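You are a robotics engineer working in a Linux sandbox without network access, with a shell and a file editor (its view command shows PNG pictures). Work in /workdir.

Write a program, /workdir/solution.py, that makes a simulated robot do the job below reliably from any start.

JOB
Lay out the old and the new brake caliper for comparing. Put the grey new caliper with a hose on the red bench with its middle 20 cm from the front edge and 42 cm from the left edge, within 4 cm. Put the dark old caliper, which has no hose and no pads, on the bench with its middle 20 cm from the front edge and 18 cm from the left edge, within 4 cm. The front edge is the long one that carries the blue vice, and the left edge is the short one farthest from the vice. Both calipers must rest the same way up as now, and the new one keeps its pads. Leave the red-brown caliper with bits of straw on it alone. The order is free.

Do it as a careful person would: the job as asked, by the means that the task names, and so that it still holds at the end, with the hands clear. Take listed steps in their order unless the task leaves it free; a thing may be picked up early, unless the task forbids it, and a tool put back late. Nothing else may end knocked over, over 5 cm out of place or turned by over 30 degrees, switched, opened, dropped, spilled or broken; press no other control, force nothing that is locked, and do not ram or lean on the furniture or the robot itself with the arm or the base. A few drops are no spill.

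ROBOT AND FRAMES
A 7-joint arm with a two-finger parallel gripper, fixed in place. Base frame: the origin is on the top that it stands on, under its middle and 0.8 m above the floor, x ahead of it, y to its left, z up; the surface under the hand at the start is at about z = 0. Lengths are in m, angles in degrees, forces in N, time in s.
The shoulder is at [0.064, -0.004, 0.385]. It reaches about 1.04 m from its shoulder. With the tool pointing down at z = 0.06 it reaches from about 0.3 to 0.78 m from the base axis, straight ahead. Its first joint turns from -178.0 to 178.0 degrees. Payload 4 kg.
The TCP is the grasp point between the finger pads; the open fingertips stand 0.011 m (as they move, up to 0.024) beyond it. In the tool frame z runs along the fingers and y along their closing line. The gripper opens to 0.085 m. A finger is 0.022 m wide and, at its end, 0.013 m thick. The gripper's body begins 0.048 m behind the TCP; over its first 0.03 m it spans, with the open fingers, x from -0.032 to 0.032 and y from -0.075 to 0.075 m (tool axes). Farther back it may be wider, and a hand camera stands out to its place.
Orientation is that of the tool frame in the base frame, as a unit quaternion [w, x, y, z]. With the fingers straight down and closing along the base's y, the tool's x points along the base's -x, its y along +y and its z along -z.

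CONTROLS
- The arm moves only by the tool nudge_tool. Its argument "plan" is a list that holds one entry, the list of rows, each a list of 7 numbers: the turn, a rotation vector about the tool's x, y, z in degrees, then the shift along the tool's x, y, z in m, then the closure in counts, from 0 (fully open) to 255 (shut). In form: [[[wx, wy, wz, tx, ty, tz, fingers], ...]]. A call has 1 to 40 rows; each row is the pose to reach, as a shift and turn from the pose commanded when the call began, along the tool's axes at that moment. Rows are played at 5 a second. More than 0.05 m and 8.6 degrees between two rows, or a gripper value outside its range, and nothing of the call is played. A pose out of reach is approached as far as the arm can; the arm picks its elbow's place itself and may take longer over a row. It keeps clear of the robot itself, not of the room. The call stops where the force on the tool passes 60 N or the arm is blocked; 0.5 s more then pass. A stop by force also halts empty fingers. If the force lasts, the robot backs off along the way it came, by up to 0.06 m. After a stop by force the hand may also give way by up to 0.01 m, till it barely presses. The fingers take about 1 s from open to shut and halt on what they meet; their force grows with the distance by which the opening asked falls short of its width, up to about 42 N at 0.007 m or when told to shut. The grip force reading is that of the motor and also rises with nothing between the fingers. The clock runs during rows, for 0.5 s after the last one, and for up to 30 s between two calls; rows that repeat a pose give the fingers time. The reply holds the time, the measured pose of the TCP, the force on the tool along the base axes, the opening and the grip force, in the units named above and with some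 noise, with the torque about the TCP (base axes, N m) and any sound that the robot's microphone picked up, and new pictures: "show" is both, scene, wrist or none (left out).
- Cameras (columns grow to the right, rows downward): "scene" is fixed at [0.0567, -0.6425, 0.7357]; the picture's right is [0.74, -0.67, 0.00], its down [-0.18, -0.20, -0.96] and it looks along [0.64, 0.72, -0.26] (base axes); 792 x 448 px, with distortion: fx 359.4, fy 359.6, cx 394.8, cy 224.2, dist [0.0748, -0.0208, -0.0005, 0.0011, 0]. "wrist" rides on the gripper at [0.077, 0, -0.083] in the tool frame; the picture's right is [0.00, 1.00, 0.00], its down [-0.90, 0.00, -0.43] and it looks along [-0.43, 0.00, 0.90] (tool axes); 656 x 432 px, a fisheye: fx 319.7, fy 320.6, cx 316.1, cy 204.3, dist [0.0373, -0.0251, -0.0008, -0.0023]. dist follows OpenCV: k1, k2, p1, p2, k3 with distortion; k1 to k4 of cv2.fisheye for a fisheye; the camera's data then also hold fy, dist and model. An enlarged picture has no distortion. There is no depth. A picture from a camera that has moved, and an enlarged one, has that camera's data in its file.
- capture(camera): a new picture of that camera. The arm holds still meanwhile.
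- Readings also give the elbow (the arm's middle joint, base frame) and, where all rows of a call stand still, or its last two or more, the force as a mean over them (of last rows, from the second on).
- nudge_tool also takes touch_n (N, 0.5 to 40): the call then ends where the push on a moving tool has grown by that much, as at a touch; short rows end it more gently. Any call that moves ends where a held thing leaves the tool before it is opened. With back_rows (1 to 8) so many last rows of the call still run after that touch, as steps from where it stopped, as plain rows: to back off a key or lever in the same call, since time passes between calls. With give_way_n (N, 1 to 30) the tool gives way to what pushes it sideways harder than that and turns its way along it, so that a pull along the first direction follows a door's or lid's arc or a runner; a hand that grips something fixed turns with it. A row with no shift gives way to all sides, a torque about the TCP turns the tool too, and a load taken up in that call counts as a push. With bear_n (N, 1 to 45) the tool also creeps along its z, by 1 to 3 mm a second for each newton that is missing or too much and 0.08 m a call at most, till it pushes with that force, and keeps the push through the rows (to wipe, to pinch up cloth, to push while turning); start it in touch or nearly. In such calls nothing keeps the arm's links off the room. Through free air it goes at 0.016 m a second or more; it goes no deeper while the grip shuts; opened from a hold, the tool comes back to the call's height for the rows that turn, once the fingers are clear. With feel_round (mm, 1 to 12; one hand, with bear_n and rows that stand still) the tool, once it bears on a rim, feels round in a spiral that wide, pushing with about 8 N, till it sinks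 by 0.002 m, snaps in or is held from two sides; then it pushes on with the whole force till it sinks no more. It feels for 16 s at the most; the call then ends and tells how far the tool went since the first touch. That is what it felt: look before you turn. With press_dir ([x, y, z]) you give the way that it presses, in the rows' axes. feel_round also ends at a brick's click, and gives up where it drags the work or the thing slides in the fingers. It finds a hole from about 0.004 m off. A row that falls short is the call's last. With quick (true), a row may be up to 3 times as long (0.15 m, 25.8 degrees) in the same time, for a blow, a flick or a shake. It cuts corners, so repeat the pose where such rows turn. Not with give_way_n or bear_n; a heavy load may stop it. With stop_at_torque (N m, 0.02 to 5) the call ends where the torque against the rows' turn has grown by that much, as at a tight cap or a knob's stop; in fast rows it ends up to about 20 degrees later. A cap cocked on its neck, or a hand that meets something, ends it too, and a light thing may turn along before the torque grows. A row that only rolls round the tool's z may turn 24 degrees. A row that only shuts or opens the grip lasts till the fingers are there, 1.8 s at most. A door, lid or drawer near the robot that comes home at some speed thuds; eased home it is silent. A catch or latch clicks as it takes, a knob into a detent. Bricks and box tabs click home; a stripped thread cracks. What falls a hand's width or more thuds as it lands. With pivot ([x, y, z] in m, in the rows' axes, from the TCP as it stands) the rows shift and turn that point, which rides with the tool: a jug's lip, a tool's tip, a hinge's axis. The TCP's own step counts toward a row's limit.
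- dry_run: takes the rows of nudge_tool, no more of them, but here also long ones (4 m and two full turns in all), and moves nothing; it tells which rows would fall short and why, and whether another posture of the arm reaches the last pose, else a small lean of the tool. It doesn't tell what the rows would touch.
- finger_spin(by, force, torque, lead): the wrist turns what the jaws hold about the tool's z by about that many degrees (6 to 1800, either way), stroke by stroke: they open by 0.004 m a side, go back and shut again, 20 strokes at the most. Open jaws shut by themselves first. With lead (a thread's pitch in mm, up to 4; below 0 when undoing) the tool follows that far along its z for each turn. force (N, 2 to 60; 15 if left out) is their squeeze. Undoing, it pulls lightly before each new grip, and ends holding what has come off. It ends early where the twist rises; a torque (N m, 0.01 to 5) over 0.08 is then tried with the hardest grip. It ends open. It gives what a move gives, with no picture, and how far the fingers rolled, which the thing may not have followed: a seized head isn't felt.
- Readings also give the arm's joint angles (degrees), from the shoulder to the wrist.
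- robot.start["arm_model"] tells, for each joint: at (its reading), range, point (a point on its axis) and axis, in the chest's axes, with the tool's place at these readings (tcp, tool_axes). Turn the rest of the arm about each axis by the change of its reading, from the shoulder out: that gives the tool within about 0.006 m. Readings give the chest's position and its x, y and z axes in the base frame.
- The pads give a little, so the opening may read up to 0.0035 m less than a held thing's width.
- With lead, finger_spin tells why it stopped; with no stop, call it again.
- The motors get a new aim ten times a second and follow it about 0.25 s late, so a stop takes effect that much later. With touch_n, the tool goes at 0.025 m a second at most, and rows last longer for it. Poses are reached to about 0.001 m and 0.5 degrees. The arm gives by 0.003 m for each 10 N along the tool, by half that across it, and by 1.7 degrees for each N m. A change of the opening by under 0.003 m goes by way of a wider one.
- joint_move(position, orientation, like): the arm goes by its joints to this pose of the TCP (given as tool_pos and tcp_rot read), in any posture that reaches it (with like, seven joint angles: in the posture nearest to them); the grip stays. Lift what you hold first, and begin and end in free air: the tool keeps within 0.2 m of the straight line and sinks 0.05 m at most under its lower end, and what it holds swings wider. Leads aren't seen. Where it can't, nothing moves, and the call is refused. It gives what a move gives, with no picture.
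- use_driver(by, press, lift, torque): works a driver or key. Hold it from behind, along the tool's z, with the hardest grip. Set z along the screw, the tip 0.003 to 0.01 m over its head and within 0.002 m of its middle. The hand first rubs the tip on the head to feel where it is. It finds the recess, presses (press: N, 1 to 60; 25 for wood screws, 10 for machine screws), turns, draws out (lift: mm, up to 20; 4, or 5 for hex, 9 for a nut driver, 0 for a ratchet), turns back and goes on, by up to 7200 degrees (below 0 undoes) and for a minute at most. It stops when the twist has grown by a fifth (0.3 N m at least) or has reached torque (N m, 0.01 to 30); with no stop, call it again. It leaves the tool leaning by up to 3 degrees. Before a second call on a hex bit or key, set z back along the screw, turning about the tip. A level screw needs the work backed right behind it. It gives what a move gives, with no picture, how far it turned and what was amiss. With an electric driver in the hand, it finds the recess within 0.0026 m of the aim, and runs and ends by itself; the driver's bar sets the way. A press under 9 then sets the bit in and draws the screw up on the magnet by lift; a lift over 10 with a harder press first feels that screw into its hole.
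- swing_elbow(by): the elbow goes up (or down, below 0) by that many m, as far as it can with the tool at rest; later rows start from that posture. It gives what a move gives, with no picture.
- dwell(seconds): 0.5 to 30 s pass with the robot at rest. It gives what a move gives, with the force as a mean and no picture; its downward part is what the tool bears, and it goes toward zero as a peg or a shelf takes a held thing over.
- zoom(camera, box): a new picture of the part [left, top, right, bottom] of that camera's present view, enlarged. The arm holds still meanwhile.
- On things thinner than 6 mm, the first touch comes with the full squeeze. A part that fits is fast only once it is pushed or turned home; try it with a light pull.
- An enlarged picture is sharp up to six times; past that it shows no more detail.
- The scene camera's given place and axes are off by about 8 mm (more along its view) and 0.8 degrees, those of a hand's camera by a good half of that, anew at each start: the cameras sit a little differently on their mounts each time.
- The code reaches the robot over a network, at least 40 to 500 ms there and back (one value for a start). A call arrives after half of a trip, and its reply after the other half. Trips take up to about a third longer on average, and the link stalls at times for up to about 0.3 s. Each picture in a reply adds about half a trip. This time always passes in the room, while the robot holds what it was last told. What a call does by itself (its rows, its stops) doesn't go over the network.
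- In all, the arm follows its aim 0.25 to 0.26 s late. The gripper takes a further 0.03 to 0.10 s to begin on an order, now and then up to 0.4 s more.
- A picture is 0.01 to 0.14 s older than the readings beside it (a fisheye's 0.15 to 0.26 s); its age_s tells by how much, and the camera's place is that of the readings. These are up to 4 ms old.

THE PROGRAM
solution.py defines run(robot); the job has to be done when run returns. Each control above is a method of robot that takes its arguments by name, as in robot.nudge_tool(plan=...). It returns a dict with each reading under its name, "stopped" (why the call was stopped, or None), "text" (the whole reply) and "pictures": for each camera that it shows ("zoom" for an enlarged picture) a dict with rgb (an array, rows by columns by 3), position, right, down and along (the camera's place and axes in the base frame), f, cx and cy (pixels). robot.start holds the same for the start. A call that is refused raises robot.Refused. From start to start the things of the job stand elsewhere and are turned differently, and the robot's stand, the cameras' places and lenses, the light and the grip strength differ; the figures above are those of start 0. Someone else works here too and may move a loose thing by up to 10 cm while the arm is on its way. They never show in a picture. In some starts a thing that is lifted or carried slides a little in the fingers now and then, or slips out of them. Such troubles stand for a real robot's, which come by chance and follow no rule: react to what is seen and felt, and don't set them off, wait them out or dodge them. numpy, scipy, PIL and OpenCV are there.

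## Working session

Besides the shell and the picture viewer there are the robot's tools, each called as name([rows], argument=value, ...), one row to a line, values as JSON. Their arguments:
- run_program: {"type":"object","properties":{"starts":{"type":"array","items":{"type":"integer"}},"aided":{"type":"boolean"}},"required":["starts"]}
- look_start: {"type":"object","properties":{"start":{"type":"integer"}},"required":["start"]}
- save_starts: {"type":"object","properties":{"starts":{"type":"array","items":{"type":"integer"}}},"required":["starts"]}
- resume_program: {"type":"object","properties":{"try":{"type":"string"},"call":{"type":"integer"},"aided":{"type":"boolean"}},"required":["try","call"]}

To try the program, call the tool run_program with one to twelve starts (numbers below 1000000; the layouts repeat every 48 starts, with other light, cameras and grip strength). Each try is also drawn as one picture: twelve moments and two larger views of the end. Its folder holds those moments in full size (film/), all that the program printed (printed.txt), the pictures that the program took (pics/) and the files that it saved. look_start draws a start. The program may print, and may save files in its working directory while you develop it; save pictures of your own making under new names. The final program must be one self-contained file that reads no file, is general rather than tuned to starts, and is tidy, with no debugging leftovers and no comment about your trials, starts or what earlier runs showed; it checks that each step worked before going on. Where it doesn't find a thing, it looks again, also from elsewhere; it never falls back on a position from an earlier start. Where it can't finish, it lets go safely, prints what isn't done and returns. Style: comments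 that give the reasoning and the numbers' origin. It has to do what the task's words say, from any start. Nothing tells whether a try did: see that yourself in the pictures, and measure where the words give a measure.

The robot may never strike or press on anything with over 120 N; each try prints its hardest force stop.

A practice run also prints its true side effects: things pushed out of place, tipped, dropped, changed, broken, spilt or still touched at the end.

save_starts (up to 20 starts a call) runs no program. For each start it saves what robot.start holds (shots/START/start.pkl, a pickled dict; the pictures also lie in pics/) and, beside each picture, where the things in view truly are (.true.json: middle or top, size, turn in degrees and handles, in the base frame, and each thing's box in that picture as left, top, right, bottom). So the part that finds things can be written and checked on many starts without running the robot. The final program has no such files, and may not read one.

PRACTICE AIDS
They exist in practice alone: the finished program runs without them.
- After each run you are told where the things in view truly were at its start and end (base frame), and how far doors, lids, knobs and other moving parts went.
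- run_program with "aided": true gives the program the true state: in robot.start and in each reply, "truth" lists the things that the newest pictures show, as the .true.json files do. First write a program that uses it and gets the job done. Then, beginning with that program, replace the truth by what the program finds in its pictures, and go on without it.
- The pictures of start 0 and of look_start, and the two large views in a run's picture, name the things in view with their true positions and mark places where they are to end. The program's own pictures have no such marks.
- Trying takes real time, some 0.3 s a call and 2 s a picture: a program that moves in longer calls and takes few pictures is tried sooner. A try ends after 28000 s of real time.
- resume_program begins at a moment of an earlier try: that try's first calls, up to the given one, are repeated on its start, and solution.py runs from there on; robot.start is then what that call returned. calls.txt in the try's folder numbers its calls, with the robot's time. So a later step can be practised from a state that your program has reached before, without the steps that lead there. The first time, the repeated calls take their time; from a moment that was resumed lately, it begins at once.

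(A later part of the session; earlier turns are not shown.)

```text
truly, at the end (base frame, m): grey-brown brake caliper middle [0.455, 0.534, 0.036], turned -111.0 degrees; red workbench top top [0.23, -0.15, 0.0], turned -90.0 degrees; old dirty brake caliper middle [0.173, 0.577, 0.036], turned 171.0 degrees; red charger clamp middle [0.593, 0.502, 0.235], turned 25.0 degrees; red clamp lever middle [0.59, 0.501, 0.208], turned to 5.7 degrees (shut 0.0, open 24.0); spray button middle [0.391, 0.673, 0.214], slid to -0.0 (shut 0.0, open 0.003); brake hose middle [0.555, 0.523, 0.088], turned to 0.2 degrees (shut 0.0, open 50.0); brake hose middle [0.568, 0.526, 0.095], turned to -0.0 degrees (shut 0.0, open 50.0); brake hose middle [0.542, 0.52, 0.08], turned to -0.0 degrees (shut 0.0, open 50.0); brake hose middle [0.582, 0.531, 0.1], turned to 0.2 degrees (shut 0.0, open 50.0); brake hose middle [0.531, 0.514, 0.071], turned to 0.2 degrees (shut 0.0, open 50.0); hose fitting middle [0.522, 0.506, 0.061], turned to 0.0 degrees (shut 0.0, open 10.0); brake cleaner can middle [0.391, 0.673, 0.103], turned -160.0 degrees; brake hose middle [0.619, 0.561, 0.11], turned to -0.0 degrees (shut 0.0, open 50.0); clean new inner brake pad middle [0.437, 0.541, 0.041], turned -111.0 degrees; clean new outer brake pad middle [0.392, 0.557, 0.041], turned -111.0 degrees
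truly, parts that move: black clamp lever turns from 0 (shut) to 24 (open) degrees: -0 at the start, -0 to -0 on the way, -0 at the end; red clamp lever turns from 0 (shut) to 24 (open) degrees: 5.7 at the start, 5.7 to 5.7 on the way, 5.7 at the end; hose fitting turns from 0 (shut) to 10 (open) degrees: 0 at the start, 0 to 0 on the way, 0 at the end; brake hose turns from 0 (shut) to 50 (open) degrees: 0.1 at the start, 0.1 to 0.2 on the way, 0.2 at the end; brake hose turns from 0 (shut) to 50 (open) degrees: -0 at the start, -0 to -0 on the way, -0 at the end; brake hose turns from 0 (shut) to 50 (open) degrees: 0.1 at the start, 0.1 to 0.1 on the way, 0.1 at the end; brake hose turns from 0 (shut) to 50 (open) degrees: -0 at the start, -0 to -0 on the way, -0 at the end; brake hose turns from 0 (shut) to 50 (open) degrees: 0.1 at the start, 0.1 to 0.2 on the way, 0.2 at the end

start 12: the program ran to its end; ended at 66 s after 31 calls; force stops 0; side effects: none; picture: runs/012_start12/film.png
truly, at the start (base frame, m): grey-brown brake caliper middle [0.663, 0.021, 0.036], turned -155.0 degrees; red workbench top top [0.021, -0.304, 0.0], turned -135.0 degrees; old dirty brake caliper middle [0.51, 0.267, 0.036], turned -138.0 degrees; old dirty brake caliper piston middle [0.51, 0.268, 0.037], slid to 0.0084 (shut 0.0, open 0.016); spray button middle [0.717, 0.164, 0.214], slid to -0.0 (shut 0.0, open 0.003); old dirty brake caliper bleed screw middle [0.541, 0.199, 0.039], turned to 0.0 degrees (shut 0.0, open 90.0); brake cleaner can middle [0.717, 0.164, 0.103], turned 155.0 degrees; clean new outer brake pad middle [0.636, 0.082, 0.041], turned -155.0 degrees; clean new inner brake pad middle [0.655, 0.038, 0.041], turned -155.0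 degrees; grey-brown brake caliper right sleeve middle [0.629, -0.022, 0.035], slid to 0.0 (shut 0.0, open 0.058); hose fitting middle [0.691, -0.046, 0.061], turned to 0.0 degrees (shut 0.0, open 10.0); grassy new outer brake pad middle [0.786, 0.123, 0.041], turned -146.0 degrees; black charger clamp middle [0.561, -0.071, 0.012], turned 11.0 degrees; brake hose middle [0.703, -0.047, 0.071], turned to 0.1 degrees (shut 0.0, open 50.0); red charger clamp middle [0.74, -0.099, 0.235], turned -20.0 degrees; brake hose middle [0.715, -0.05, 0.08], turned to -0.0 degrees (shut 0.0, open 50.0)
truly, at the end (base frame, m): grey-brown brake caliper middle [0.663, 0.021, 0.036], turned -155.0 degrees; red workbench top top [0.021, -0.304, 0.0], turned -135.0 degrees; old dirty brake caliper middle [0.51, 0.267, 0.036], turned -138.0 degrees; red charger clamp middle [0.74, -0.099, 0.235], turned -20.0 degrees; red clamp lever middle [0.736, -0.098, 0.208], turned to 5.7 degrees (shut 0.0, open 24.0); spray button middle [0.717, 0.164, 0.214], slid to -0.0 (shut 0.0, open 0.003); brake hose middle [0.739, -0.065, 0.095], turned to -0.0 degrees (shut 0.0, open 50.0); brake hose middle [0.727, -0.057, 0.088], turned to 0.2 degrees (shut 0.0, open 50.0); brake hose middle [0.752, -0.071, 0.1], turned to 0.2 degrees (shut 0.0, open 50.0); brake hose middle [0.715, -0.05, 0.08], turned to -0.0 degrees (shut 0.0, open 50.0); brake hose middle [0.703, -0.047, 0.071], turned to 0.2 degrees (shut 0.0, open 50.0); brake hose middle [0.799, -0.076, 0.11], turned to -0.0 degrees (shut 0.0, open 50.0); hose fitting middle [0.691, -0.046, 0.061], turned to 0.0 degrees (shut 0.0, open 10.0); brake cleaner can middle [0.717, 0.164, 0.103], turned 155.0 degrees; clean new inner brake pad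 middle [0.655, 0.038, 0.041], turned -155.0 degrees; grey-brown brake caliper piston middle [0.667, 0.014, 0.037], slid to 0.0 (shut 0.0, open 0.016)
truly, parts that move: old dirty brake caliper piston slides from 0 (shut) to 16 (open) mm: 8.4 at the start, 8.4 to 8.4 on the way, 8.4 at the end; spray button slides from 0 (shut) to 3 (open) mm: -0 at the start, -0 to -0 on the way, -0 at the end; old dirty brake caliper bleed screw turns from 0 (shut) to 90 (open) degrees: 0 at the start, 0 to 0 on the way, -0 at the end; grey-brown brake caliper right sleeve slides from 0 (shut) to 58 (open) mm: 0 at the start, 0 to 0 on the way, 0 at the end; hose fitting turns from 0 (shut) to 10 (open) degrees: 0 at the start, 0 to 0 on the way, 0 at the end; brake hose turns from 0 (shut) to 50 (open) degrees: 0.1 at the start, 0.1 to 0.2 on the way, 0.2 at the end; brake hose turns from 0 (shut) to 50 (open) degrees: -0 at the start, -0 to -0 on the way, -0 at the end; old dirty brake caliper right sleeve slides from 0 (shut) to 58 (open) mm: 0 at the start, 0 to 0 on the way, -0 at the end

start 13: the program ran to its end; ended at 77 s after 31 calls; force stops 0; side effects: none; picture: runs/012_start13/film.png
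truly, at the start (base frame, m): grey-brown brake caliper middle [0.455, 0.534, 0.036], turned -111.0 degrees; red workbench top top [0.23, -0.15, 0.0], turned -90.0 degrees; old dirty brake caliper middle [0.222, 0.59, 0.036], turned 118.0 degrees
truly, at the end (base frame, m): grey-brown brake caliper middle [0.455, 0.534, 0.036], turned -111.0 degrees; red workbench top top [0.23, -0.15, 0.0], turned -90.0 degrees; old dirty brake caliper middle [0.211, 0.589, 0.036], turned 123.0 degrees; red charger clamp middle [0.593, 0.502, 0.235], turned 25.0 degrees; red clamp lever middle [0.59, 0.501, 0.208], turned to 5.7 degrees (shut 0.0, open 24.0); spray button middle [0.391, 0.673, 0.214], slid to -0.0 (shut 0.0, open 0.003); brake hose middle [0.555, 0.523, 0.088], turned to 0.2 degrees (shut 0.0, open 50.0); brake hose middle [0.568, 0.526, 0.095], turned to -0.0 degrees (shut 0.0, open 50.0); brake hose middle [0.542, 0.52, 0.08], turned to -0.0 degrees (shut 0.0, open 50.0); brake hose middle [0.582, 0.531, 0.1], turned to 0.2 degrees (shut 0.0, open 50.0); brake hose middle [0.531, 0.514, 0.071], turned to 0.2 degrees (shut 0.0, open 50.0); hose fitting middle [0.522, 0.506, 0.061], turned to 0.0 degrees (shut 0.0, open 10.0); brake cleaner can middle [0.391, 0.673, 0.103], turned -160.0 degrees; brake hose middle [0.619, 0.561, 0.11], turned to -0.0 degrees (shut 0.0, open 50.0); clean new inner brake pad middle [0.437, 0.541, 0.041], turned -111.0 degrees; clean new outer brake pad middle [0.392, 0.557, 0.041], turned -111.0 degrees
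truly, parts that move: old dirty brake caliper bleed screw turns from 0 (shut) to 90 (open) degrees: 0 at the start, 0 to 0 on the way, 0 at the end; old dirty brake caliper left sleeve slides from 0 (shut) to 58 (open) mm: 0 at the start, 0 to 0 on the way, -0 at the end; spray button slides from 0 (shut) to 3 (open) mm: -0 at the start, -0 to -0 on the way, -0 at the end; old dirty brake caliper piston slides from 0 (shut) to 16 (open) mm: 8.4 at the start, 8.4 to 8.4 on the way, 8.4 at the end; red clamp lever turns from 0 (shut) to 24 (open) degrees: 5.7 at the start, 5.7 to 5.7 on the way, 5.7 at the end; brake hose turns from 0 (shut) to 50 (open) degrees: 0.1 at the start, 0.1 to 0.2 on the way, 0.2 at the end; brake hose turns from 0 (shut) to 50 (open) degrees: -0 at the start, -0 to -0 on the way, -0 at the end; hose fitting turns from 0 (shut) to 10 (open) degrees: 0 at the start, 0 to 0 on the way, 0 at the end
MOVED hovergre t 55.4 old dirty brake caliper ([0.222, 0.59, 0.036], 118.0, 0) ([0.21, 0.589, 0.036], 123.0, 0)

start 16: the program ran to its end; ended at 72 s after 33 calls; force stops 0; side effects: none; picture: runs/012_start16/film.png
truly, at the start (base frame, m): grey-brown brake caliper middle [0.663, 0.021, 0.036], turned -155.0 degrees; old dirty brake caliper middle [0.512, 0.256, 0.036], turned -128.0 degrees; red charger clamp middle [0.74, -0.099, 0.235], turned -20.0 degrees; red clamp lever middle [0.736, -0.098, 0.208], turned to 5.7 degrees (shut 0.0, open 24.0); car battery middle [0.438, -0.318, 0.096], turned -135.0 degrees; black clamp lever middle [0.565, -0.1, 0.012], turned to -0.0 degrees (shut 0.0, open 24.0); black charger clamp middle [0.561, -0.071, 0.012], turned 11.0 degrees; red clamp lead middle [0.511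, -0.11, -0.009]; brake hose middle [0.727, -0.057, 0.088], turned to 0.1 degrees (shut 0.0, open 50.0); brake hose middle [0.715, -0.05, 0.08], turned to -0.0 degrees (shut 0.0, open 50.0); brake hose middle [0.703, -0.047, 0.071], turned to 0.1 degrees (shut 0.0, open 50.0); brake hose middle [0.739, -0.065, 0.095], turned to -0.0 degrees (shut 0.0, open 50.0); hose fitting middle [0.691, -0.046, 0.061], turned to 0.0 degrees (shut 0.0, open 10.0); brake hose middle [0.752, -0.071, 0.1], turned to 0.1 degrees (shut 0.0, open 50.0); brake hose middle [0.799, -0.076, 0.109], turned to -0.0 degrees (shut 0.0, open 50.0); clean new inner brake pad middle [0.655, 0.038, 0.041], turned -155.0 degrees
truly, at the end (base frame, m): grey-brown brake caliper middle [0.663, 0.021, 0.036], turned -155.0 degrees; red workbench top top [0.021, -0.304, 0.0], turned -135.0 degrees; old dirty brake caliper middle [0.512, 0.256, 0.036], turned -128.0 degrees; red charger clamp middle [0.74, -0.099, 0.235], turned -20.0 degrees; red clamp lever middle [0.736, -0.098, 0.208], turned to 5.7 degrees (shut 0.0, open 24.0); spray button middle [0.717, 0.164, 0.214], slid to -0.0 (shut 0.0, open 0.003); brake hose middle [0.739, -0.065, 0.095], turned to -0.0 degrees (shut 0.0, open 50.0); brake hose middle [0.727, -0.057, 0.088], turned to 0.2 degrees (shut 0.0, open 50.0); brake hose middle [0.752, -0.071, 0.1], turned to 0.2 degrees (shut 0.0, open 50.0); brake hose middle [0.715, -0.05, 0.08], turned to -0.0 degrees (shut 0.0, open 50.0); brake hose middle [0.703, -0.047, 0.071], turned to 0.2 degrees (shut 0.0, open 50.0); brake cleaner can middle [0.717, 0.164, 0.103], turned 155.0 degrees; brake hose middle [0.799, -0.076, 0.11], turned to -0.0 degrees (shut 0.0, open 50.0); hose fitting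 middle [0.691, -0.046, 0.061], turned to 0.0 degrees (shut 0.0, open 10.0); clean new inner brake pad middle [0.655, 0.038, 0.041], turned -155.0 degrees; clean new outer brake pad middle [0.636, 0.082, 0.041], turned -155.0 degrees
truly, parts that move: red clamp lever turns from 0 (shut) to 24 (open) degrees: 5.7 at the start, 5.7 to 5.7 on the way, 5.7 at the end; black clamp lever turns from 0 (shut) to 24 (open) degrees: -0 at the start, -0 to -0 on the way, -0 at the end; brake hose turns from 0 (shut) to 50 (open) degrees: 0.1 at the start, 0.1 to 0.1 on the way, 0.1 at the end; brake hose turns from 0 (shut) to 50 (open) degrees: -0 at the start, -0 to -0 on the way, -0 at the end; brake hose turns from 0 (shut) to 50 (open) degrees: 0.1 at the start, 0.1 to 0.2 on the way, 0.2 at the end; brake hose turns from 0 (shut) to 50 (open) degrees: -0 at the start, -0 to -0 on the way, -0 at the end; hose fitting turns from 0 (shut) to 10 (open) degrees: 0 at the start, 0 to 0 on the way, 0 at the end; brake hose turns from 0 (shut) to 50 (open) degrees: 0.1 at the start, 0.1 to 0.2 on the way, 0.2 at the end

start 19: the program ran to its end; ended at 57 s after 31 calls; force stops 0; side effects: red clamp was pushed out of place; picture: runs/012_start19/film.png
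truly, at the start (base frame, m): grey-brown brake caliper middle [0.455, 0.534, 0.036], turned -111.0 degrees; red workbench top top [0.23, -0.15, 0.0], turned -90.0 degrees; old dirty brake caliper middle [0.18, 0.595, 0.036], turned 118.0 degrees; old dirty brake caliper left sleeve middle [0.181, 0.54, 0.035], slid to 0.0 (shut 0.0, open 0.058); old dirty brake caliper piston middle [0.181, 0.595, 0.037], slid to 0.0084 (shut 0.0, open 0.016); old dirty brake caliper bleed screw middle [0.107, 0.582, 0.039], turned to 0.0 degrees (shut 0.0, open 90.0); old dirty brake caliper right sleeve middle [0.135, 0.626, 0.035], slid to 0.0 (shut 0.0, open 0.058); spray button middle [0.391, 0.673, 0.214], slid to -0.0 (shut 0.0, open 0.003); clean new outer brake pad middle [0.392, 0.557, 0.041], turned -111.0 degrees; brake cleaner can middle [0.391, 0.673, 0.103], turned -160.0 degrees; clean new inner brake pad middle [0.437, 0.541, 0.041], turned -111.0 degrees; black charger clamp middle [0.447, 0.396, 0.012], turned 56.0 degrees; black clamp lever middle [0.47, 0.379, 0.012], turned to -0.0 degrees (shut 0.0, open 24.0); hose fitting middle [0.522, 0.506, 0.061], turned to 0.0 degrees (shut 0.0, open 10.0); brake hose middle [0.531, 0.514, 0.071], turned to 0.1 degrees (shut 0.0, open 50.0); red clamp lead middle [0.439, 0.334, -0.009]
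truly, at the end (base frame, m): grey-brown brake caliper middle [0.455, 0.534, 0.036], turned -111.0 degrees; red workbench top top [0.23, -0.15, 0.0], turned -90.0 degrees; old dirty brake caliper middle [0.18, 0.595, 0.036], turned 118.0 degrees; red charger clamp middle [0.584, 0.547, 0.235], turned -13.0 degrees; red clamp lever middle [0.581, 0.547, 0.208], turned to 5.7 degrees (shut 0.0, open 24.0); spray button middle [0.391, 0.673, 0.214], slid to -0.0 (shut 0.0, open 0.003); brake hose middle [0.555, 0.523, 0.088], turned to 0.2 degrees (shut 0.0, open 50.0); brake hose middle [0.568, 0.526, 0.095], turned to -0.0 degrees (shut 0.0, open 50.0); brake hose middle [0.542, 0.52, 0.08], turned to -0.0 degrees (shut 0.0, open 50.0); brake hose middle [0.582, 0.531, 0.1], turned to 0.2 degrees (shut 0.0, open 50.0); brake hose middle [0.531, 0.514, 0.071], turned to 0.2 degrees (shut 0.0, open 50.0); hose fitting middle [0.522, 0.506, 0.061], turned to 0.0 degrees (shut 0.0, open 10.0); brake cleaner can middle [0.391, 0.673, 0.103], turned -160.0 degrees; brake hose middle [0.619, 0.561, 0.11], turned to -0.0 degrees (shut 0.0, open 50.0); clean new inner brake pad middle [0.437, 0.541, 0.041], turned -111.0 degrees; clean new outer brake pad middle [0.392, 0.557, 0.041], turned -111.0 degrees
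truly, parts that move: old dirty brake caliper left sleeve slides from 0 (shut) to 58 (open) mm: 0 at the start, 0 to 0 on the way, 0 at the end; old dirty brake caliper piston slides from 0 (shut) to 16 (open) mm: 8.4 at the start, 8.4 to 8.4 on the way, 8.4 at the end; old dirty brake caliper bleed screw turns from 0 (shut) to 90 (open) degrees: 0 at the start, 0 to 0 on the way, 0 at the end; old dirty brake caliper right sleeve slides from 0 (shut) to 58 (open) mm: 0 at the start, 0 to 0 on the way, 0 at the end; spray button slides from 0 (shut) to 3 (open) mm: -0 at the start, -0 to -0 on the way, -0 at the end; black clamp lever turns from 0 (shut) to 24 (open) degrees: -0 at the start, -0 to -0 on the way, -0 at the end; hose fitting turns from 0 (shut) to 10 (open) degrees: 0 at the start, 0 to 0 on the way, 0 at the end; brake hose turns from 0 (shut) to 50 (open) degrees: 0.1 at the start, 0.1 to 0.1 on the way, 0.1 at the end
MOVED lowgre t 49.3 red charger clamp ([0.592, 0.502, 0.235], 25.0, 0) ([0.596, 0.506, 0.2], 28.0, 40)
MOVED end t 56.6 red charger clamp ([0.596, 0.508, 0.198], 27.0, 41) ([0.583, 0.547, 0.235], -13.0, 0)

start 22: the program ran to its end; ended at 70 s after 32 calls; force stops 0; side effects: none; picture: runs/012_start22/film.png
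truly, at the start (base frame, m): grey-brown brake caliper middle [0.021, -0.663, 0.036], turned 115.0 degrees; red workbench top top [-0.304, -0.021, 0.0], turned 135.0 degrees; old dirty brake caliper middle [0.239, -0.482, 0.036], turned 106.0 degrees; red charger clamp middle [-0.1, -0.739, 0.235], turned -110.0 degrees; red clamp lever middle [-0.099, -0.736, 0.208], turned to 5.7 degrees (shut 0.0, open 24.0); spray button middle [0.164, -0.717, 0.214], slid to -0.0 (shut 0.0, open 0.003); old dirty brake caliper bleed screw middle [0.164, -0.48, 0.039], turned to 0.0 degrees (shut 0.0, open 90.0); black charger clamp middle [-0.071, -0.561, 0.012], turned -79.0 degrees; black clamp lever middle [-0.1, -0.565, 0.012], turned to -0.0 degrees (shut 0.0, open 24.0); clean new outer brake pad middle [0.081, -0.636, 0.041], turned 115.0 degrees; clean new inner brake pad middle [0.038, -0.655, 0.041], turned 115.0 degrees; brake hose middle [-0.047, -0.703, 0.071], turned to 0.1 degrees (shut 0.0, open 50.0); hose fitting middle [-0.046, -0.691, 0.061], turned to 0.0 degrees (shut 0.0, open 10.0); brake hose middle [-0.051, -0.715, 0.08], turned to -0.0 degrees (shut 0.0, open 50.0); red clamp lead middle [-0.11, -0.511, -0.009]; brake hose middle [-0.057, -0.727, 0.088], turned to 0.1 degrees (shut 0.0, open 50.0)
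truly, at the end (base frame, m): grey-brown brake caliper middle [0.021, -0.663, 0.036], turned 115.0 degrees; red workbench top top [-0.304, -0.021, 0.0], turned 135.0 degrees; old dirty brake caliper middle [0.239, -0.482, 0.036], turned 106.0 degrees; red charger clamp middle [-0.1, -0.739, 0.235], turned -110.0 degrees; red clamp lever middle [-0.099, -0.736, 0.208], turned to 5.7 degrees (shut 0.0, open 24.0); spray button middle [0.164, -0.717, 0.214], slid to -0.0 (shut 0.0, open 0.003); brake hose middle [-0.065, -0.739, 0.095], turned to -0.0 degrees (shut 0.0, open 50.0); brake hose middle [-0.057, -0.727, 0.088], turned to 0.2 degrees (shut 0.0, open 50.0); brake hose middle [-0.071, -0.752, 0.1], turned to 0.2 degrees (shut 0.0, open 50.0); brake hose middle [-0.051, -0.715, 0.08], turned to -0.0 degrees (shut 0.0, open 50.0); brake hose middle [-0.047, -0.703, 0.071], turned to 0.2 degrees (shut 0.0, open 50.0); brake hose middle [-0.076, -0.799, 0.11], turned to -0.0 degrees (shut 0.0, open 50.0); brake cleaner can middle [0.164, -0.717, 0.103], turned 65.0 degrees; hose fitting middle [-0.046, -0.691, 0.061], turned to 0.0 degrees (shut 0.0, open 10.0); clean new inner brake pad middle [0.038, -0.655, 0.041], turned 115.0 degrees; clean new outer brake pad middle [0.081, -0.636, 0.041], turned 115.0 degrees
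truly, parts that move: red clamp lever turns from 0 (shut) to 24 (open) degrees: 5.7 at the start, 5.7 to 5.7 on the way, 5.7 at the end; spray button slides from 0 (shut) to 3 (open) mm: -0 at the start, -0 to -0 on the way, -0 at the end; old dirty brake caliper bleed screw turns from 0 (shut) to 90 (open) degrees: 0 at the start, 0 to 0 on the way, 0 at the end; black clamp lever turns from 0 (shut) to 24 (open) degrees: -0 at the start, -0 to -0 on the way, -0 at the end; brake hose turns from 0 (shut) to 50 (open) degrees: 0.1 at the start, 0.1 to 0.2 on the way, 0.2 at the end; hose fitting turns from 0 (shut) to 10 (open) degrees: 0 at the start, 0 to 0 on the way, 0 at the end; brake hose turns from 0 (shut) to 50 (open) degrees: -0 at the start, -0 to -0 on the way, -0 at the end; brake hose turns from 0 (shut) to 50 (open) degrees: 0.1 at the start, 0.1 to 0.1 on the way, 0.1 at the end

start 31: the program ran to its end; ended at 57 s after 31 calls; force stops 0; side effects: none; picture: runs/012_start31/film.png
truly, at the start (base frame, m): grey-brown brake caliper middle [0.455, 0.534, 0.036], turned -111.0 degrees; red workbench top top [0.23, -0.15, 0.0], turned -90.0 degrees; old dirty brake caliper middle [0.232, 0.594, 0.036], turned -167.0 degrees
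truly, at the end (base frame, m): grey-brown brake caliper middle [0.455, 0.534, 0.036], turned -111.0 degrees; red workbench top top [0.23, -0.15, 0.0], turned -90.0 degrees; old dirty brake caliper middle [0.232, 0.594, 0.036], turned -167.0 degrees; red charger clamp middle [0.593, 0.502, 0.235], turned 25.0 degrees; red clamp lever middle [0.59, 0.501, 0.208], turned to 5.7 degrees (shut 0.0, open 24.0); spray button middle [0.391, 0.673, 0.214], slid to -0.0 (shut 0.0, open 0.003); brake hose middle [0.555, 0.523, 0.088], turned to 0.2 degrees (shut 0.0, open 50.0); brake hose middle [0.568, 0.526, 0.095], turned to -0.0 degrees (shut 0.0, open 50.0); brake hose middle [0.542, 0.52, 0.08], turned to -0.0 degrees (shut 0.0, open 50.0); brake hose middle [0.582, 0.531, 0.1], turned to 0.2 degrees (shut 0.0, open 50.0); brake hose middle [0.531, 0.514, 0.071], turned to 0.2 degrees (shut 0.0, open 50.0); hose fitting middle [0.522, 0.506, 0.061], turned to 0.0 degrees (shut 0.0, open 10.0); brake cleaner can middle [0.391, 0.673, 0.103], turned -160.0 degrees; brake hose middle [0.619, 0.561, 0.11], turned to -0.0 degrees (shut 0.0, open 50.0); clean new inner brake pad middle [0.437, 0.541, 0.041], turned -111.0 degrees; clean new outer brake pad middle [0.392, 0.557, 0.041], turned -111.0 degrees
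truly, parts that move: spray button slides from 0 (shut) to 3 (open) mm: -0 at the start, -0 to -0 on the way, -0 at the end; old dirty brake caliper bleed screw turns from 0 (shut) to 90 (open) degrees: 0 at the start, 0 to 0 on the way, 0 at the end; old dirty brake caliper right sleeve slides from 0 (shut) to 58 (open) mm: 0 at the start, 0 to 0 on the way, -0 at the end; old dirty brake caliper piston slides from 0 (shut) to 16 (open) mm: 8.4 at the start, 8.4 to 8.4 on the way, 8.4 at the end; red clamp lever turns from 0 (shut) to 24 (open) degrees: 5.7 at the start, 5.7 to 5.7 on the way, 5.7 at the end; brake hose turns from 0 (shut) to 50 (open) degrees: -0 at the start, -0 to -0 on the way, -0 at the end; brake hose turns from 0 (shut) to 50 (open) degrees: 0.1 at the start, 0.1 to 0.2 on the way, 0.2 at the end; hose fitting turns from 0 (shut) to 10 (open) degrees: 0 at the start, 0 to 0 on the way, 0 at the end

start 32: the program ran to its end; ended at 75 s after 33 calls; force stops 0; side effects: none; picture: runs/012_start32/film.png
truly, at the start (base frame, m): grey-brown brake caliper middle [0.056, -0.699, 0.036], turned 115.0 degrees; red workbench top top [-0.269, -0.057, 0.0], turned 135.0 degrees; old dirty brake caliper middle [0.32, -0.502, 0.036], turned 39.0 degrees; car battery middle [-0.283, -0.474, 0.096], turned 135.0 degrees; red clamp lead middle [-0.074, -0.546, -0.009]; black clamp lever middle [-0.064, -0.6, 0.012], turned to -0.0 degrees (shut 0.0, open 24.0); black charger clamp middle [-0.036, -0.596, 0.012], turned -79.0 degrees; red charger clamp middle [-0.064, -0.775, 0.235], turned -110.0 degrees; red clamp lever middle [-0.063, -0.772, 0.208], turned to 5.7 degrees (shut 0.0, open 24.0); caliper guide pin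 middle [-0.289, -0.22, 0.007], turned 141.0 degrees; hose fitting middle [-0.011, -0.727, 0.061], turned to 0.0 degrees (shut 0.0, open 10.0); black clamp lead middle [-0.092, -0.535, -0.089]; brake hose middle [-0.012, -0.739, 0.071], turned to 0.1 degrees (shut 0.0, open 50.0); brake hose middle [-0.015, -0.751, 0.08], turned to -0.0 degrees (shut 0.0, open 50.0); brake hose middle [-0.022, -0.762, 0.088], turned to 0.1 degrees (shut 0.0, open 50.0); brake hose middle [-0.03, -0.774, 0.095], turned to -0.0 degrees (shut 0.0, open 50.0)
truly, at the end (base frame, m): grey-brown brake caliper middle [0.056, -0.699, 0.036], turned 115.0 degrees; red workbench top top [-0.269, -0.057, 0.0], turned 135.0 degrees; old dirty brake caliper middle [0.32, -0.502, 0.036], turned 39.0 degrees; red charger clamp middle [-0.064, -0.775, 0.235], turned -110.0 degrees; red clamp lever middle [-0.063, -0.772, 0.208], turned to 5.7 degrees (shut 0.0, open 24.0); spray button middle [0.199, -0.752, 0.214], slid to -0.0 (shut 0.0, open 0.003); brake hose middle [-0.022, -0.762, 0.088], turned to 0.2 degrees (shut 0.0, open 50.0); brake hose middle [-0.03, -0.774, 0.095], turned to -0.0 degrees (shut 0.0, open 50.0); brake hose middle [-0.015, -0.751, 0.08], turned to -0.0 degrees (shut 0.0, open 50.0); brake hose middle [-0.036, -0.787, 0.1], turned to 0.2 degrees (shut 0.0, open 50.0); brake hose middle [-0.012, -0.739, 0.071], turned to 0.2 degrees (shut 0.0, open 50.0); hose fitting middle [-0.011, -0.727, 0.061], turned to 0.0 degrees (shut 0.0, open 10.0); brake cleaner can middle [0.199, -0.752, 0.103], turned 65.0 degrees; clean new inner brake pad middle [0.074, -0.691, 0.041], turned 115.0 degrees; brake hose middle [-0.041, -0.835, 0.11], turned to -0.0 degrees (shut 0.0, open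 50.0); clean new outer brake pad middle [0.117, -0.671, 0.041], turned 115.0 degrees
truly, parts that move: black clamp lever turns from 0 (shut) to 24 (open) degrees: -0 at the start, -0 to -0 on the way, -0 at the end; red clamp lever turns from 0 (shut) to 24 (open) degrees: 5.7 at the start, 5.7 to 5.7 on the way, 5.7 at the end; hose fitting turns from 0 (shut) to 10 (open) degrees: 0 at the start, 0 to 0 on the way, 0 at the end; brake hose turns from 0 (shut) to 50 (open) degrees: 0.1 at the start, 0.1 to 0.2 on the way, 0.2 at the end; brake hose turns from 0 (shut) to 50 (open) degrees: -0 at the start, -0 to -0 on the way, -0 at the end; brake hose turns from 0 (shut) to 50 (open) degrees: 0.1 at the start, 0.1 to 0.1 on the way, 0.1 at the end; brake hose turns from 0 (shut) to 50 (open) degrees: -0 at the start, -0 to -0 on the way, -0 at the end; spray button slides from 0 (shut) to 3 (open) mm: -0 at the start, -0 to -0 on the way, -0 at the end

start 33: the program ran to its end; ended at 69 s after 33 calls; force stops 0; side effects: none; picture: runs/012_start33/film.png
truly, at the start (base frame, m): grey-brown brake caliper middle [0.628, 0.056, 0.036], turned -155.0 degrees; old dirty brake caliper middle [0.482, 0.24, 0.036], turned 51.0 degrees; red charger clamp middle [0.704, -0.064, 0.235], turned -20.0 degrees; red clamp lever middle [0.701, -0.063, 0.208], turned to 5.7 degrees (shut 0.0, open 24.0); brake hose middle [0.703, -0.03, 0.095], turned to -0.0 degrees (shut 0.0, open 50.0); brake hose middle [0.692, -0.022, 0.088], turned to 0.1 degrees (shut 0.0, open 50.0); brake hose middle [0.716, -0.036, 0.1], turned to 0.1 degrees (shut 0.0, open 50.0); brake hose middle [0.68, -0.015, 0.08], turned to -0.0 degrees (shut 0.0, open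 50.0); brake hose middle [0.668, -0.012, 0.071], turned to 0.1 degrees (shut 0.0, open 50.0); car battery middle [0.403, -0.283, 0.096], turned -135.0 degrees; hose fitting middle [0.656, -0.011, 0.061], turned to 0.0 degrees (shut 0.0, open 10.0); black clamp lever middle [0.529, -0.064, 0.012], turned to -0.0 degrees (shut 0.0, open 24.0); brake hose middle [0.764, -0.041, 0.109], turned to -0.0 degrees (shut 0.0, open 50.0); black charger clamp middle [0.526, -0.036, 0.012], turned 11.0 degrees; red clamp lead middle [0.476, -0.074, -0.009]; clean new inner brake pad middle [0.62, 0.074, 0.041], turned -155.0 degrees
truly, at the end (base frame, m): grey-brown brake caliper middle [0.628, 0.056, 0.036], turned -155.0 degrees; red workbench top top [-0.014, -0.269, 0.0], turned -135.0 degrees; old dirty brake caliper middle [0.482, 0.24, 0.036], turned 51.0 degrees; red charger clamp middle [0.704, -0.064, 0.235], turned -20.0 degrees; red clamp lever middle [0.701, -0.063, 0.208], turned to 5.7 degrees (shut 0.0, open 24.0); spray button middle [0.682, 0.199, 0.214], slid to -0.0 (shut 0.0, open 0.003); brake hose middle [0.703, -0.03, 0.095], turned to -0.0 degrees (shut 0.0, open 50.0); brake hose middle [0.691, -0.022, 0.088], turned to 0.1 degrees (shut 0.0, open 50.0); brake hose middle [0.716, -0.036, 0.1], turned to 0.1 degrees (shut 0.0, open 50.0); brake hose middle [0.68, -0.015, 0.08], turned to -0.0 degrees (shut 0.0, open 50.0); brake hose middle [0.668, -0.012, 0.071], turned to 0.2 degrees (shut 0.0, open 50.0); brake hose middle [0.764, -0.041, 0.11], turned to -0.0 degrees (shut 0.0, open 50.0); hose fitting middle [0.656, -0.011, 0.061], turned to 0.0 degrees (shut 0.0, open 10.0); brake cleaner can middle [0.682, 0.199, 0.103], turned 155.0 degrees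; clean new inner brake pad middle [0.62, 0.074, 0.041], turned -155.0 degrees; grey-brown brake caliper piston middle [0.631, 0.049, 0.037], slid to 0.0 (shut 0.0, open 0.016)
truly, parts that move: red clamp lever turns from 0 (shut) to 24 (open) degrees: 5.7 at the start, 5.7 to 5.7 on the way, 5.7 at the end; brake hose turns from 0 (shut) to 50 (open) degrees: -0 at the start, -0 to -0 on the way, -0 at the end; brake hose turns from 0 (shut) to 50 (open) degrees: 0.1 at the start, 0.1 to 0.1 on the way, 0.1 at the end; brake hose turns from 0 (shut) to 50 (open) degrees: 0.1 at the start, 0.1 to 0.1 on the way, 0.1 at the end; brake hose turns from 0 (shut) to 50 (open) degrees: -0 at the start, -0 to -0 on the way, -0 at the end; brake hose turns from 0 (shut) to 50 (open) degrees: 0.1 at the start, 0.1 to 0.2 on the way, 0.2 at the end; hose fitting turns from 0 (shut) to 10 (open) degrees: 0 at the start, 0 to 0 on the way, 0 at the end; black clamp lever turns from 0 (shut) to 24 (open) degrees: -0 at the start, -0 to -0 on the way, -0 at the end
```

```bash
cd /workdir && ls && ls runs | head -50 && cat dev/lib0.py && cat dev/exp8.py
```

```text
dev
pics
runs
shots
solution.py
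start0
view
002_start1
004_start2
005_start2
006_start2
007_start6
007_start9
008_start2
009_start3
010_start2
011_start0
011_start1
011_start2
011_start4
012_start11
012_start12
012_start13
012_start16
012_start19
012_start22
012_start31
012_start32
012_start33
012_start5
012_start7
012_start8
import numpy as np, cv2, pickle
from scipy.spatial.transform import Rotation as Rot
def quat_R(q): return Rot.from_quat([q[1],q[2],q[3],q[0]]).as_matrix()
def R_quat(R):
    q=Rot.from_matrix(R).as_quat(); return [float(q[3]),float(q[0]),float(q[1]),float(q[2])]
def Rz(d): return Rot.from_euler('z',d,degrees=True).as_matrix()
def Ry(d): return Rot.from_euler('y',d,degrees=True).as_matrix()
def down(psi,tilt=0): return Rz(psi)@np.diag([-1.,1,-1])@Ry(tilt)
CAM=np.array([0.077,0,-0.083])
class Arm:
    def __init__(s,robot):
        s.r=robot; s.last=robot.start; s.sync(); s.grip=0; s.log=[]
    def sync(s):
        s.p=np.array(s.last['tool_pos'],float); s.R=quat_R(s.last['tcp_rot'])
    def rows(s,p,R,step=0.04,ang=8.0,grip=None):
        d=s.R.T@(np.array(p)-s.p); w=Rot.from_matrix(s.R.T@R).as_rotvec(degrees=True)
        n=int(max(1,np.ceil(np.linalg.norm(d)/step),np.ceil(np.linalg.norm(w)/ang)))
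        g=s.grip if grip is None else grip
        return [[*map(float,w*k/n),*map(float,d*k/n),g] for k in range(1,n+1)]
    def go(s,p,R=None,step=0.04,ang=8.0,grip=None,hold=0,**kw):
        R=s.R if R is None else R
        if grip is not None: s.grip=grip
        rows=s.rows(p,R,step,ang)
        if len(rows)+hold>40:
            w=Rot.from_matrix(s.R.T@R).as_rotvec()
            r=s.go((s.p+np.array(p))/2,s.R@Rot.from_rotvec(w/2).as_matrix(),step,ang,**kw)
            if r['stopped']: return r
            return s.go(p,R,step,ang,hold=hold,**kw)
        rows+= [rows[-1]]*hold
        s.last=s.r.nudge_tool(plan=[rows],**kw)
        if s.last['stopped']:
            (print('STOP',s.last['stopped'][:60]) if 'as much as' not in s.last['stopped'] else 0); s.sync()
        else:
            s.p=np.array(p,float); s.R=R
        return s.last
    def say(s,t=''):
        l=s.last; R=quat_R(l['tcp_rot'])
        print(t,'t',l['time'],'pos',l['tool_pos'],'err',np.round(np.array(l['tool_pos'])-s.p,4),'rot',np.round(Rot.from_matrix(s.R.T@R).as_rotvec(degrees=True),1),'F',l['ft_force'],'T',l['ft_torque'],'w',l['width'],'g',l['gripper_force'],'q',l['joint angles'])
    def look_at(s,target,psi,off,dist):
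        # camera axis is off degrees from the vertical
        R=down(psi,25.5-off); al=R@np.array([-0.43,0,0.903])
        return np.array(target)-dist*al-R@CAM,R
def project(c,P):
    d=np.asarray(P,float)-c['position']; x=d@c['right'];y=d@c['down'];z=d@c['along']
    k=c.get('dist'); fy=c.get('fy',c['f'])
    if c.get('model')=='fisheye':
        r=np.hypot(x,y)+1e-12; t=np.arctan2(r,z); t2=t*t
        s=t*(1+t2*(k[0]+t2*(k[1]+t2*(k[2]+t2*k[3]))))/r; a,b=x*s,y*s
    else:
        a,b=x/z,y/z
        if k is not None:
            r2=a*a+b*b; s=1+r2*(k[0]+r2*(k[1]+r2*k[4]))
            a,b=a*s+2*k[2]*a*b+k[3]*(r2+2*a*a),b*s+k[2]*(r2+2*b*b)+2*k[3]*a*b
    return np.stack([c['cx']+c['f']*a,c['cy']+fy*b],-1)
def truth(rep):
    return {t['name']:t for t in rep.get('truth',[])}
def brief(a,t=''):
    l=a.last
    print(t,'z %.4f'%l['tool_pos'][2],'e',np.round((np.array(l['tool_pos'])-a.p)*1000,1).tolist(),'F',l['ft_force'],'T',l['ft_torque'],'w',l['width'],'g',l['gripper_force'])
def cnt(w): return int(np.clip(round((0.0853-w)/0.000335),0,255))
def wrap(a): return (a+180)%360-180
def yaw_of(R): return np.degrees(np.arctan2(R[1,1],R[0,1]))-90
def az(p): return np.degrees(np.arctan2(p[1],p[0]))
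def j7_at(a,p,psi):
    return wrap(a.last['joint angles'][6]+psi-yaw_of(a.R)-wrap(az(p)-az(a.p)))
def travel(a,p,psi,tilt=0,**kw):
    p=np.array(p,float); p0=a.p.copy(); psi0=yaw_of(a.R); daz=wrap(az(p)-az(p0))
    d=j7_at(a,p,psi)-a.last['joint angles'][6]+daz
    t0=Rot.from_matrix(down(psi0).T@a.R).as_rotvec(degrees=True)[1]
    n=int(max(1,np.ceil((abs(d)+abs(tilt-t0))/8),np.ceil((np.linalg.norm(p-p0)*1.3)/.04)))
    r0,r1=np.hypot(*p0[:2]),np.hypot(*p[:2]); way=[]
    for k in range(1,n+1):
        s=k/n; r=r0+(r1-r0)*s; b=np.radians(az(p0)+daz*s)
        way.append((np.array([r*np.cos(b),r*np.sin(b),p0[2]+(p[2]-p0[2])*s]),down(psi0+d*s,t0+(tilt-t0)*s)))
    for i in range(0,n,20):
        w=way[i:i+20]
        rows=[[*map(float,Rot.from_matrix(a.R.T@R).as_rotvec(degrees=True)),*map(float,a.R.T@(q-a.p)),a.grip] for q,R in w]
        last=i+20>=n
        a.last=a.r.nudge_tool(plan=[rows+[rows[-1]]*(2 if last else 0)],**(kw if last else {}))
        if a.last['stopped']: print('STOP',a.last['stopped']); a.sync(); return a.last
        a.p,a.R=w[-1]
    return a.last
def run(robot):
    a=Arm(robot); T=truth(robot.start); NEW='grey-brown brake caliper'; OLD='old dirty brake caliper'
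    n=T[NEW]; rot=round((n['yaw']+110.4)/45)*45; o=np.array(n['centre'])*[1,1,0]-Rz(rot)@[.4545,.534,0]
    B=lambda x,y,z=0:o+Rz(rot)@[x,y,z]
    seen={}; out=[]
    def note(rep,tag):
        for k,t in truth(rep).items():
            if 'size' in t and 'centre' in t and 'pad' not in k:
                if k in seen and np.linalg.norm(np.subtract(seen[k]['centre'],t['centre']))>0.004:
                    f=lambda t:(np.round(Rz(-rot)@(np.array(t['centre'])-o),3).tolist(),wrap(t['yaw']-rot),t['tilt'])
                    print('MOVED',tag,'t',a.last['time'],k,f(seen[k]),f(t))
                seen[k]=t
        for k,c in rep['pictures'].items():
            out.append(dict(tag=tag,kind=k,cam=c,truth=dict(seen),tool=(a.last['tool_pos'],a.last['tcp_rot']),width=a.last['width'],q=a.last['joint angles']))
    def zoom(tag,target):
        c=[x for x in out if x['kind']=='wrist'][-1]['cam']
        u=project(c,target); h=c['f']*.17/np.linalg.norm(target-c['position'])
        note(robot.zoom(camera='wrist',box=[int(max(0,u[0]-h)),int(max(0,u[1]-h)),int(min(655,u[0]+h)),int(min(431,u[1]+h))]),tag)
    note(robot.start,'start')
    b=np.radians(rot+70+np.random.default_rng(int(abs(a.p[0])*1e4)).uniform(-12,12)); S=np.array([.43*np.cos(b),.43*np.sin(b),.44])
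    a.go([*a.p[:2],.38])
    for j in (135,45,-45,-135): note(travel(a,S,az(S)-180+j,show='wrist'),'survey')
    note(travel(a,S,rot-90,-35,show='wrist'),'far')
    note(travel(a,B(.05,.55,.36),rot,show='wrist'),'corner')
    for N in (OLD,NEW):
        for k in range(3):
            t=seen[N]; c=np.array(t['centre'])*[1,1,0]; th=t['yaw']; G=lambda y,z,x=0:c+Rz(th)@[x,y,z]
            psi=th+90
            if N==OLD and abs(j7_at(a,c,psi))>125: psi+=180
            H=c*min(1,.68/np.linalg.norm(c))+[0,0,.33]
            d=-120 if j7_at(a,c,psi)>0 else 120
            note(travel(a,H,psi+d,show='wrist'),'hover'+N[:3]); zoom('hover'+N[:3],c+[0,0,.037])
            note(travel(a,H,psi,show='wrist'),'hover'+N[:3]); zoom('hover'+N[:3],c+[0,0,.037])
            if np.linalg.norm(np.array(seen[N]['centre'])[:2]-c[:2])>.004: continue
            note(a.go(G(0,.12),grip=cnt(.076),hold=2,show='wrist'),'low'+N[:3])
            if np.linalg.norm(np.array(seen[N]['centre'])[:2]-c[:2])<.004:
                a.go(G(.032,.09)); a.go(G(.032,.05),touch_n=6,step=.01); note(a.go(a.p,hold=1,show='wrist'),'seat'+N[:3]); a.go(G(.032,.1)); a.go(G(0,.12))
            a.go(H,grip=0)
            if np.linalg.norm(np.array(seen[N]['centre'])[:2]-c[:2])<.004: break
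    note(robot.capture(camera='scene'),'end')
    pickle.dump(dict(o=o,rot=rot,shots=out),open('shots.pkl','wb'))
```

```bash
cd /workdir && ls runs/012_start19 runs/012_start19/pics | head -80; cat runs/012_start19/calls.txt | cut -c1-200 | head -80; cat runs/012_start19/printed.txt | head -50
```

```text
runs/012_start19:
calls.txt
film
film.png
pics
printed.txt
shots.pkl
solution.py

runs/012_start19/pics:
000_scene.json
000_scene.png
000_wrist.json
000_wrist.png
002_wrist.json
002_wrist.png
003_wrist.json
003_wrist.png
005_wrist.json
005_wrist.png
006_wrist.json
006_wrist.png
009_wrist.json
009_wrist.png
011_wrist.json
011_wrist.png
012_wrist.json
012_wrist.png
014_zoom.json
014_zoom.png
015_wrist.json
015_wrist.png
016_zoom.json
016_zoom.png
017_wrist.json
017_wrist.png
021_wrist.json
021_wrist.png
026_wrist.json
026_wrist.png
028_zoom.json
028_zoom.png
029_wrist.json
029_wrist.png
030_zoom.json
030_zoom.png
031_wrist.json
031_wrist.png
035_wrist.json
035_wrist.png
040_scene.json
040_scene.png
1 1.2 s nudge_tool
2 3.0 s nudge_tool
3 6.4 s nudge_tool
4 9.8 s nudge_tool
5 13.3 s nudge_tool
6 17.9 s nudge_tool
7 18.7 s nudge_tool
8 22.9 s nudge_tool
9 25.0 s nudge_tool
10 25.1 s zoom
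11 29.3 s nudge_tool
12 29.4 s zoom
13 31.7 s nudge_tool
14 32.7 s nudge_tool
15 34.9 s nudge_tool
16 35.9 s nudge_tool
17 36.9 s nudge_tool
18 37.9 s nudge_tool
19 39.6 s nudge_tool
20 42.4 s nudge_tool
21 42.6 s zoom
22 46.9 s nudge_tool
23 47.0 s zoom
24 49.3 s nudge_tool
25 50.3 s nudge_tool
26 51.4 s nudge_tool
27 52.4 s nudge_tool
28 54.1 s nudge_tool
29 54.9 s nudge_tool
30 56.6 s nudge_tool
31 56.7 s capture
MOVED lowgre t 49.3 red charger clamp ([0.592, 0.502, 0.235], 25.0, 0) ([0.596, 0.506, 0.2], 28.0, 40)
MOVED end t 56.6 red charger clamp ([0.596, 0.508, 0.198], 27.0, 41) ([0.583, 0.547, 0.235], -13.0, 0)
```

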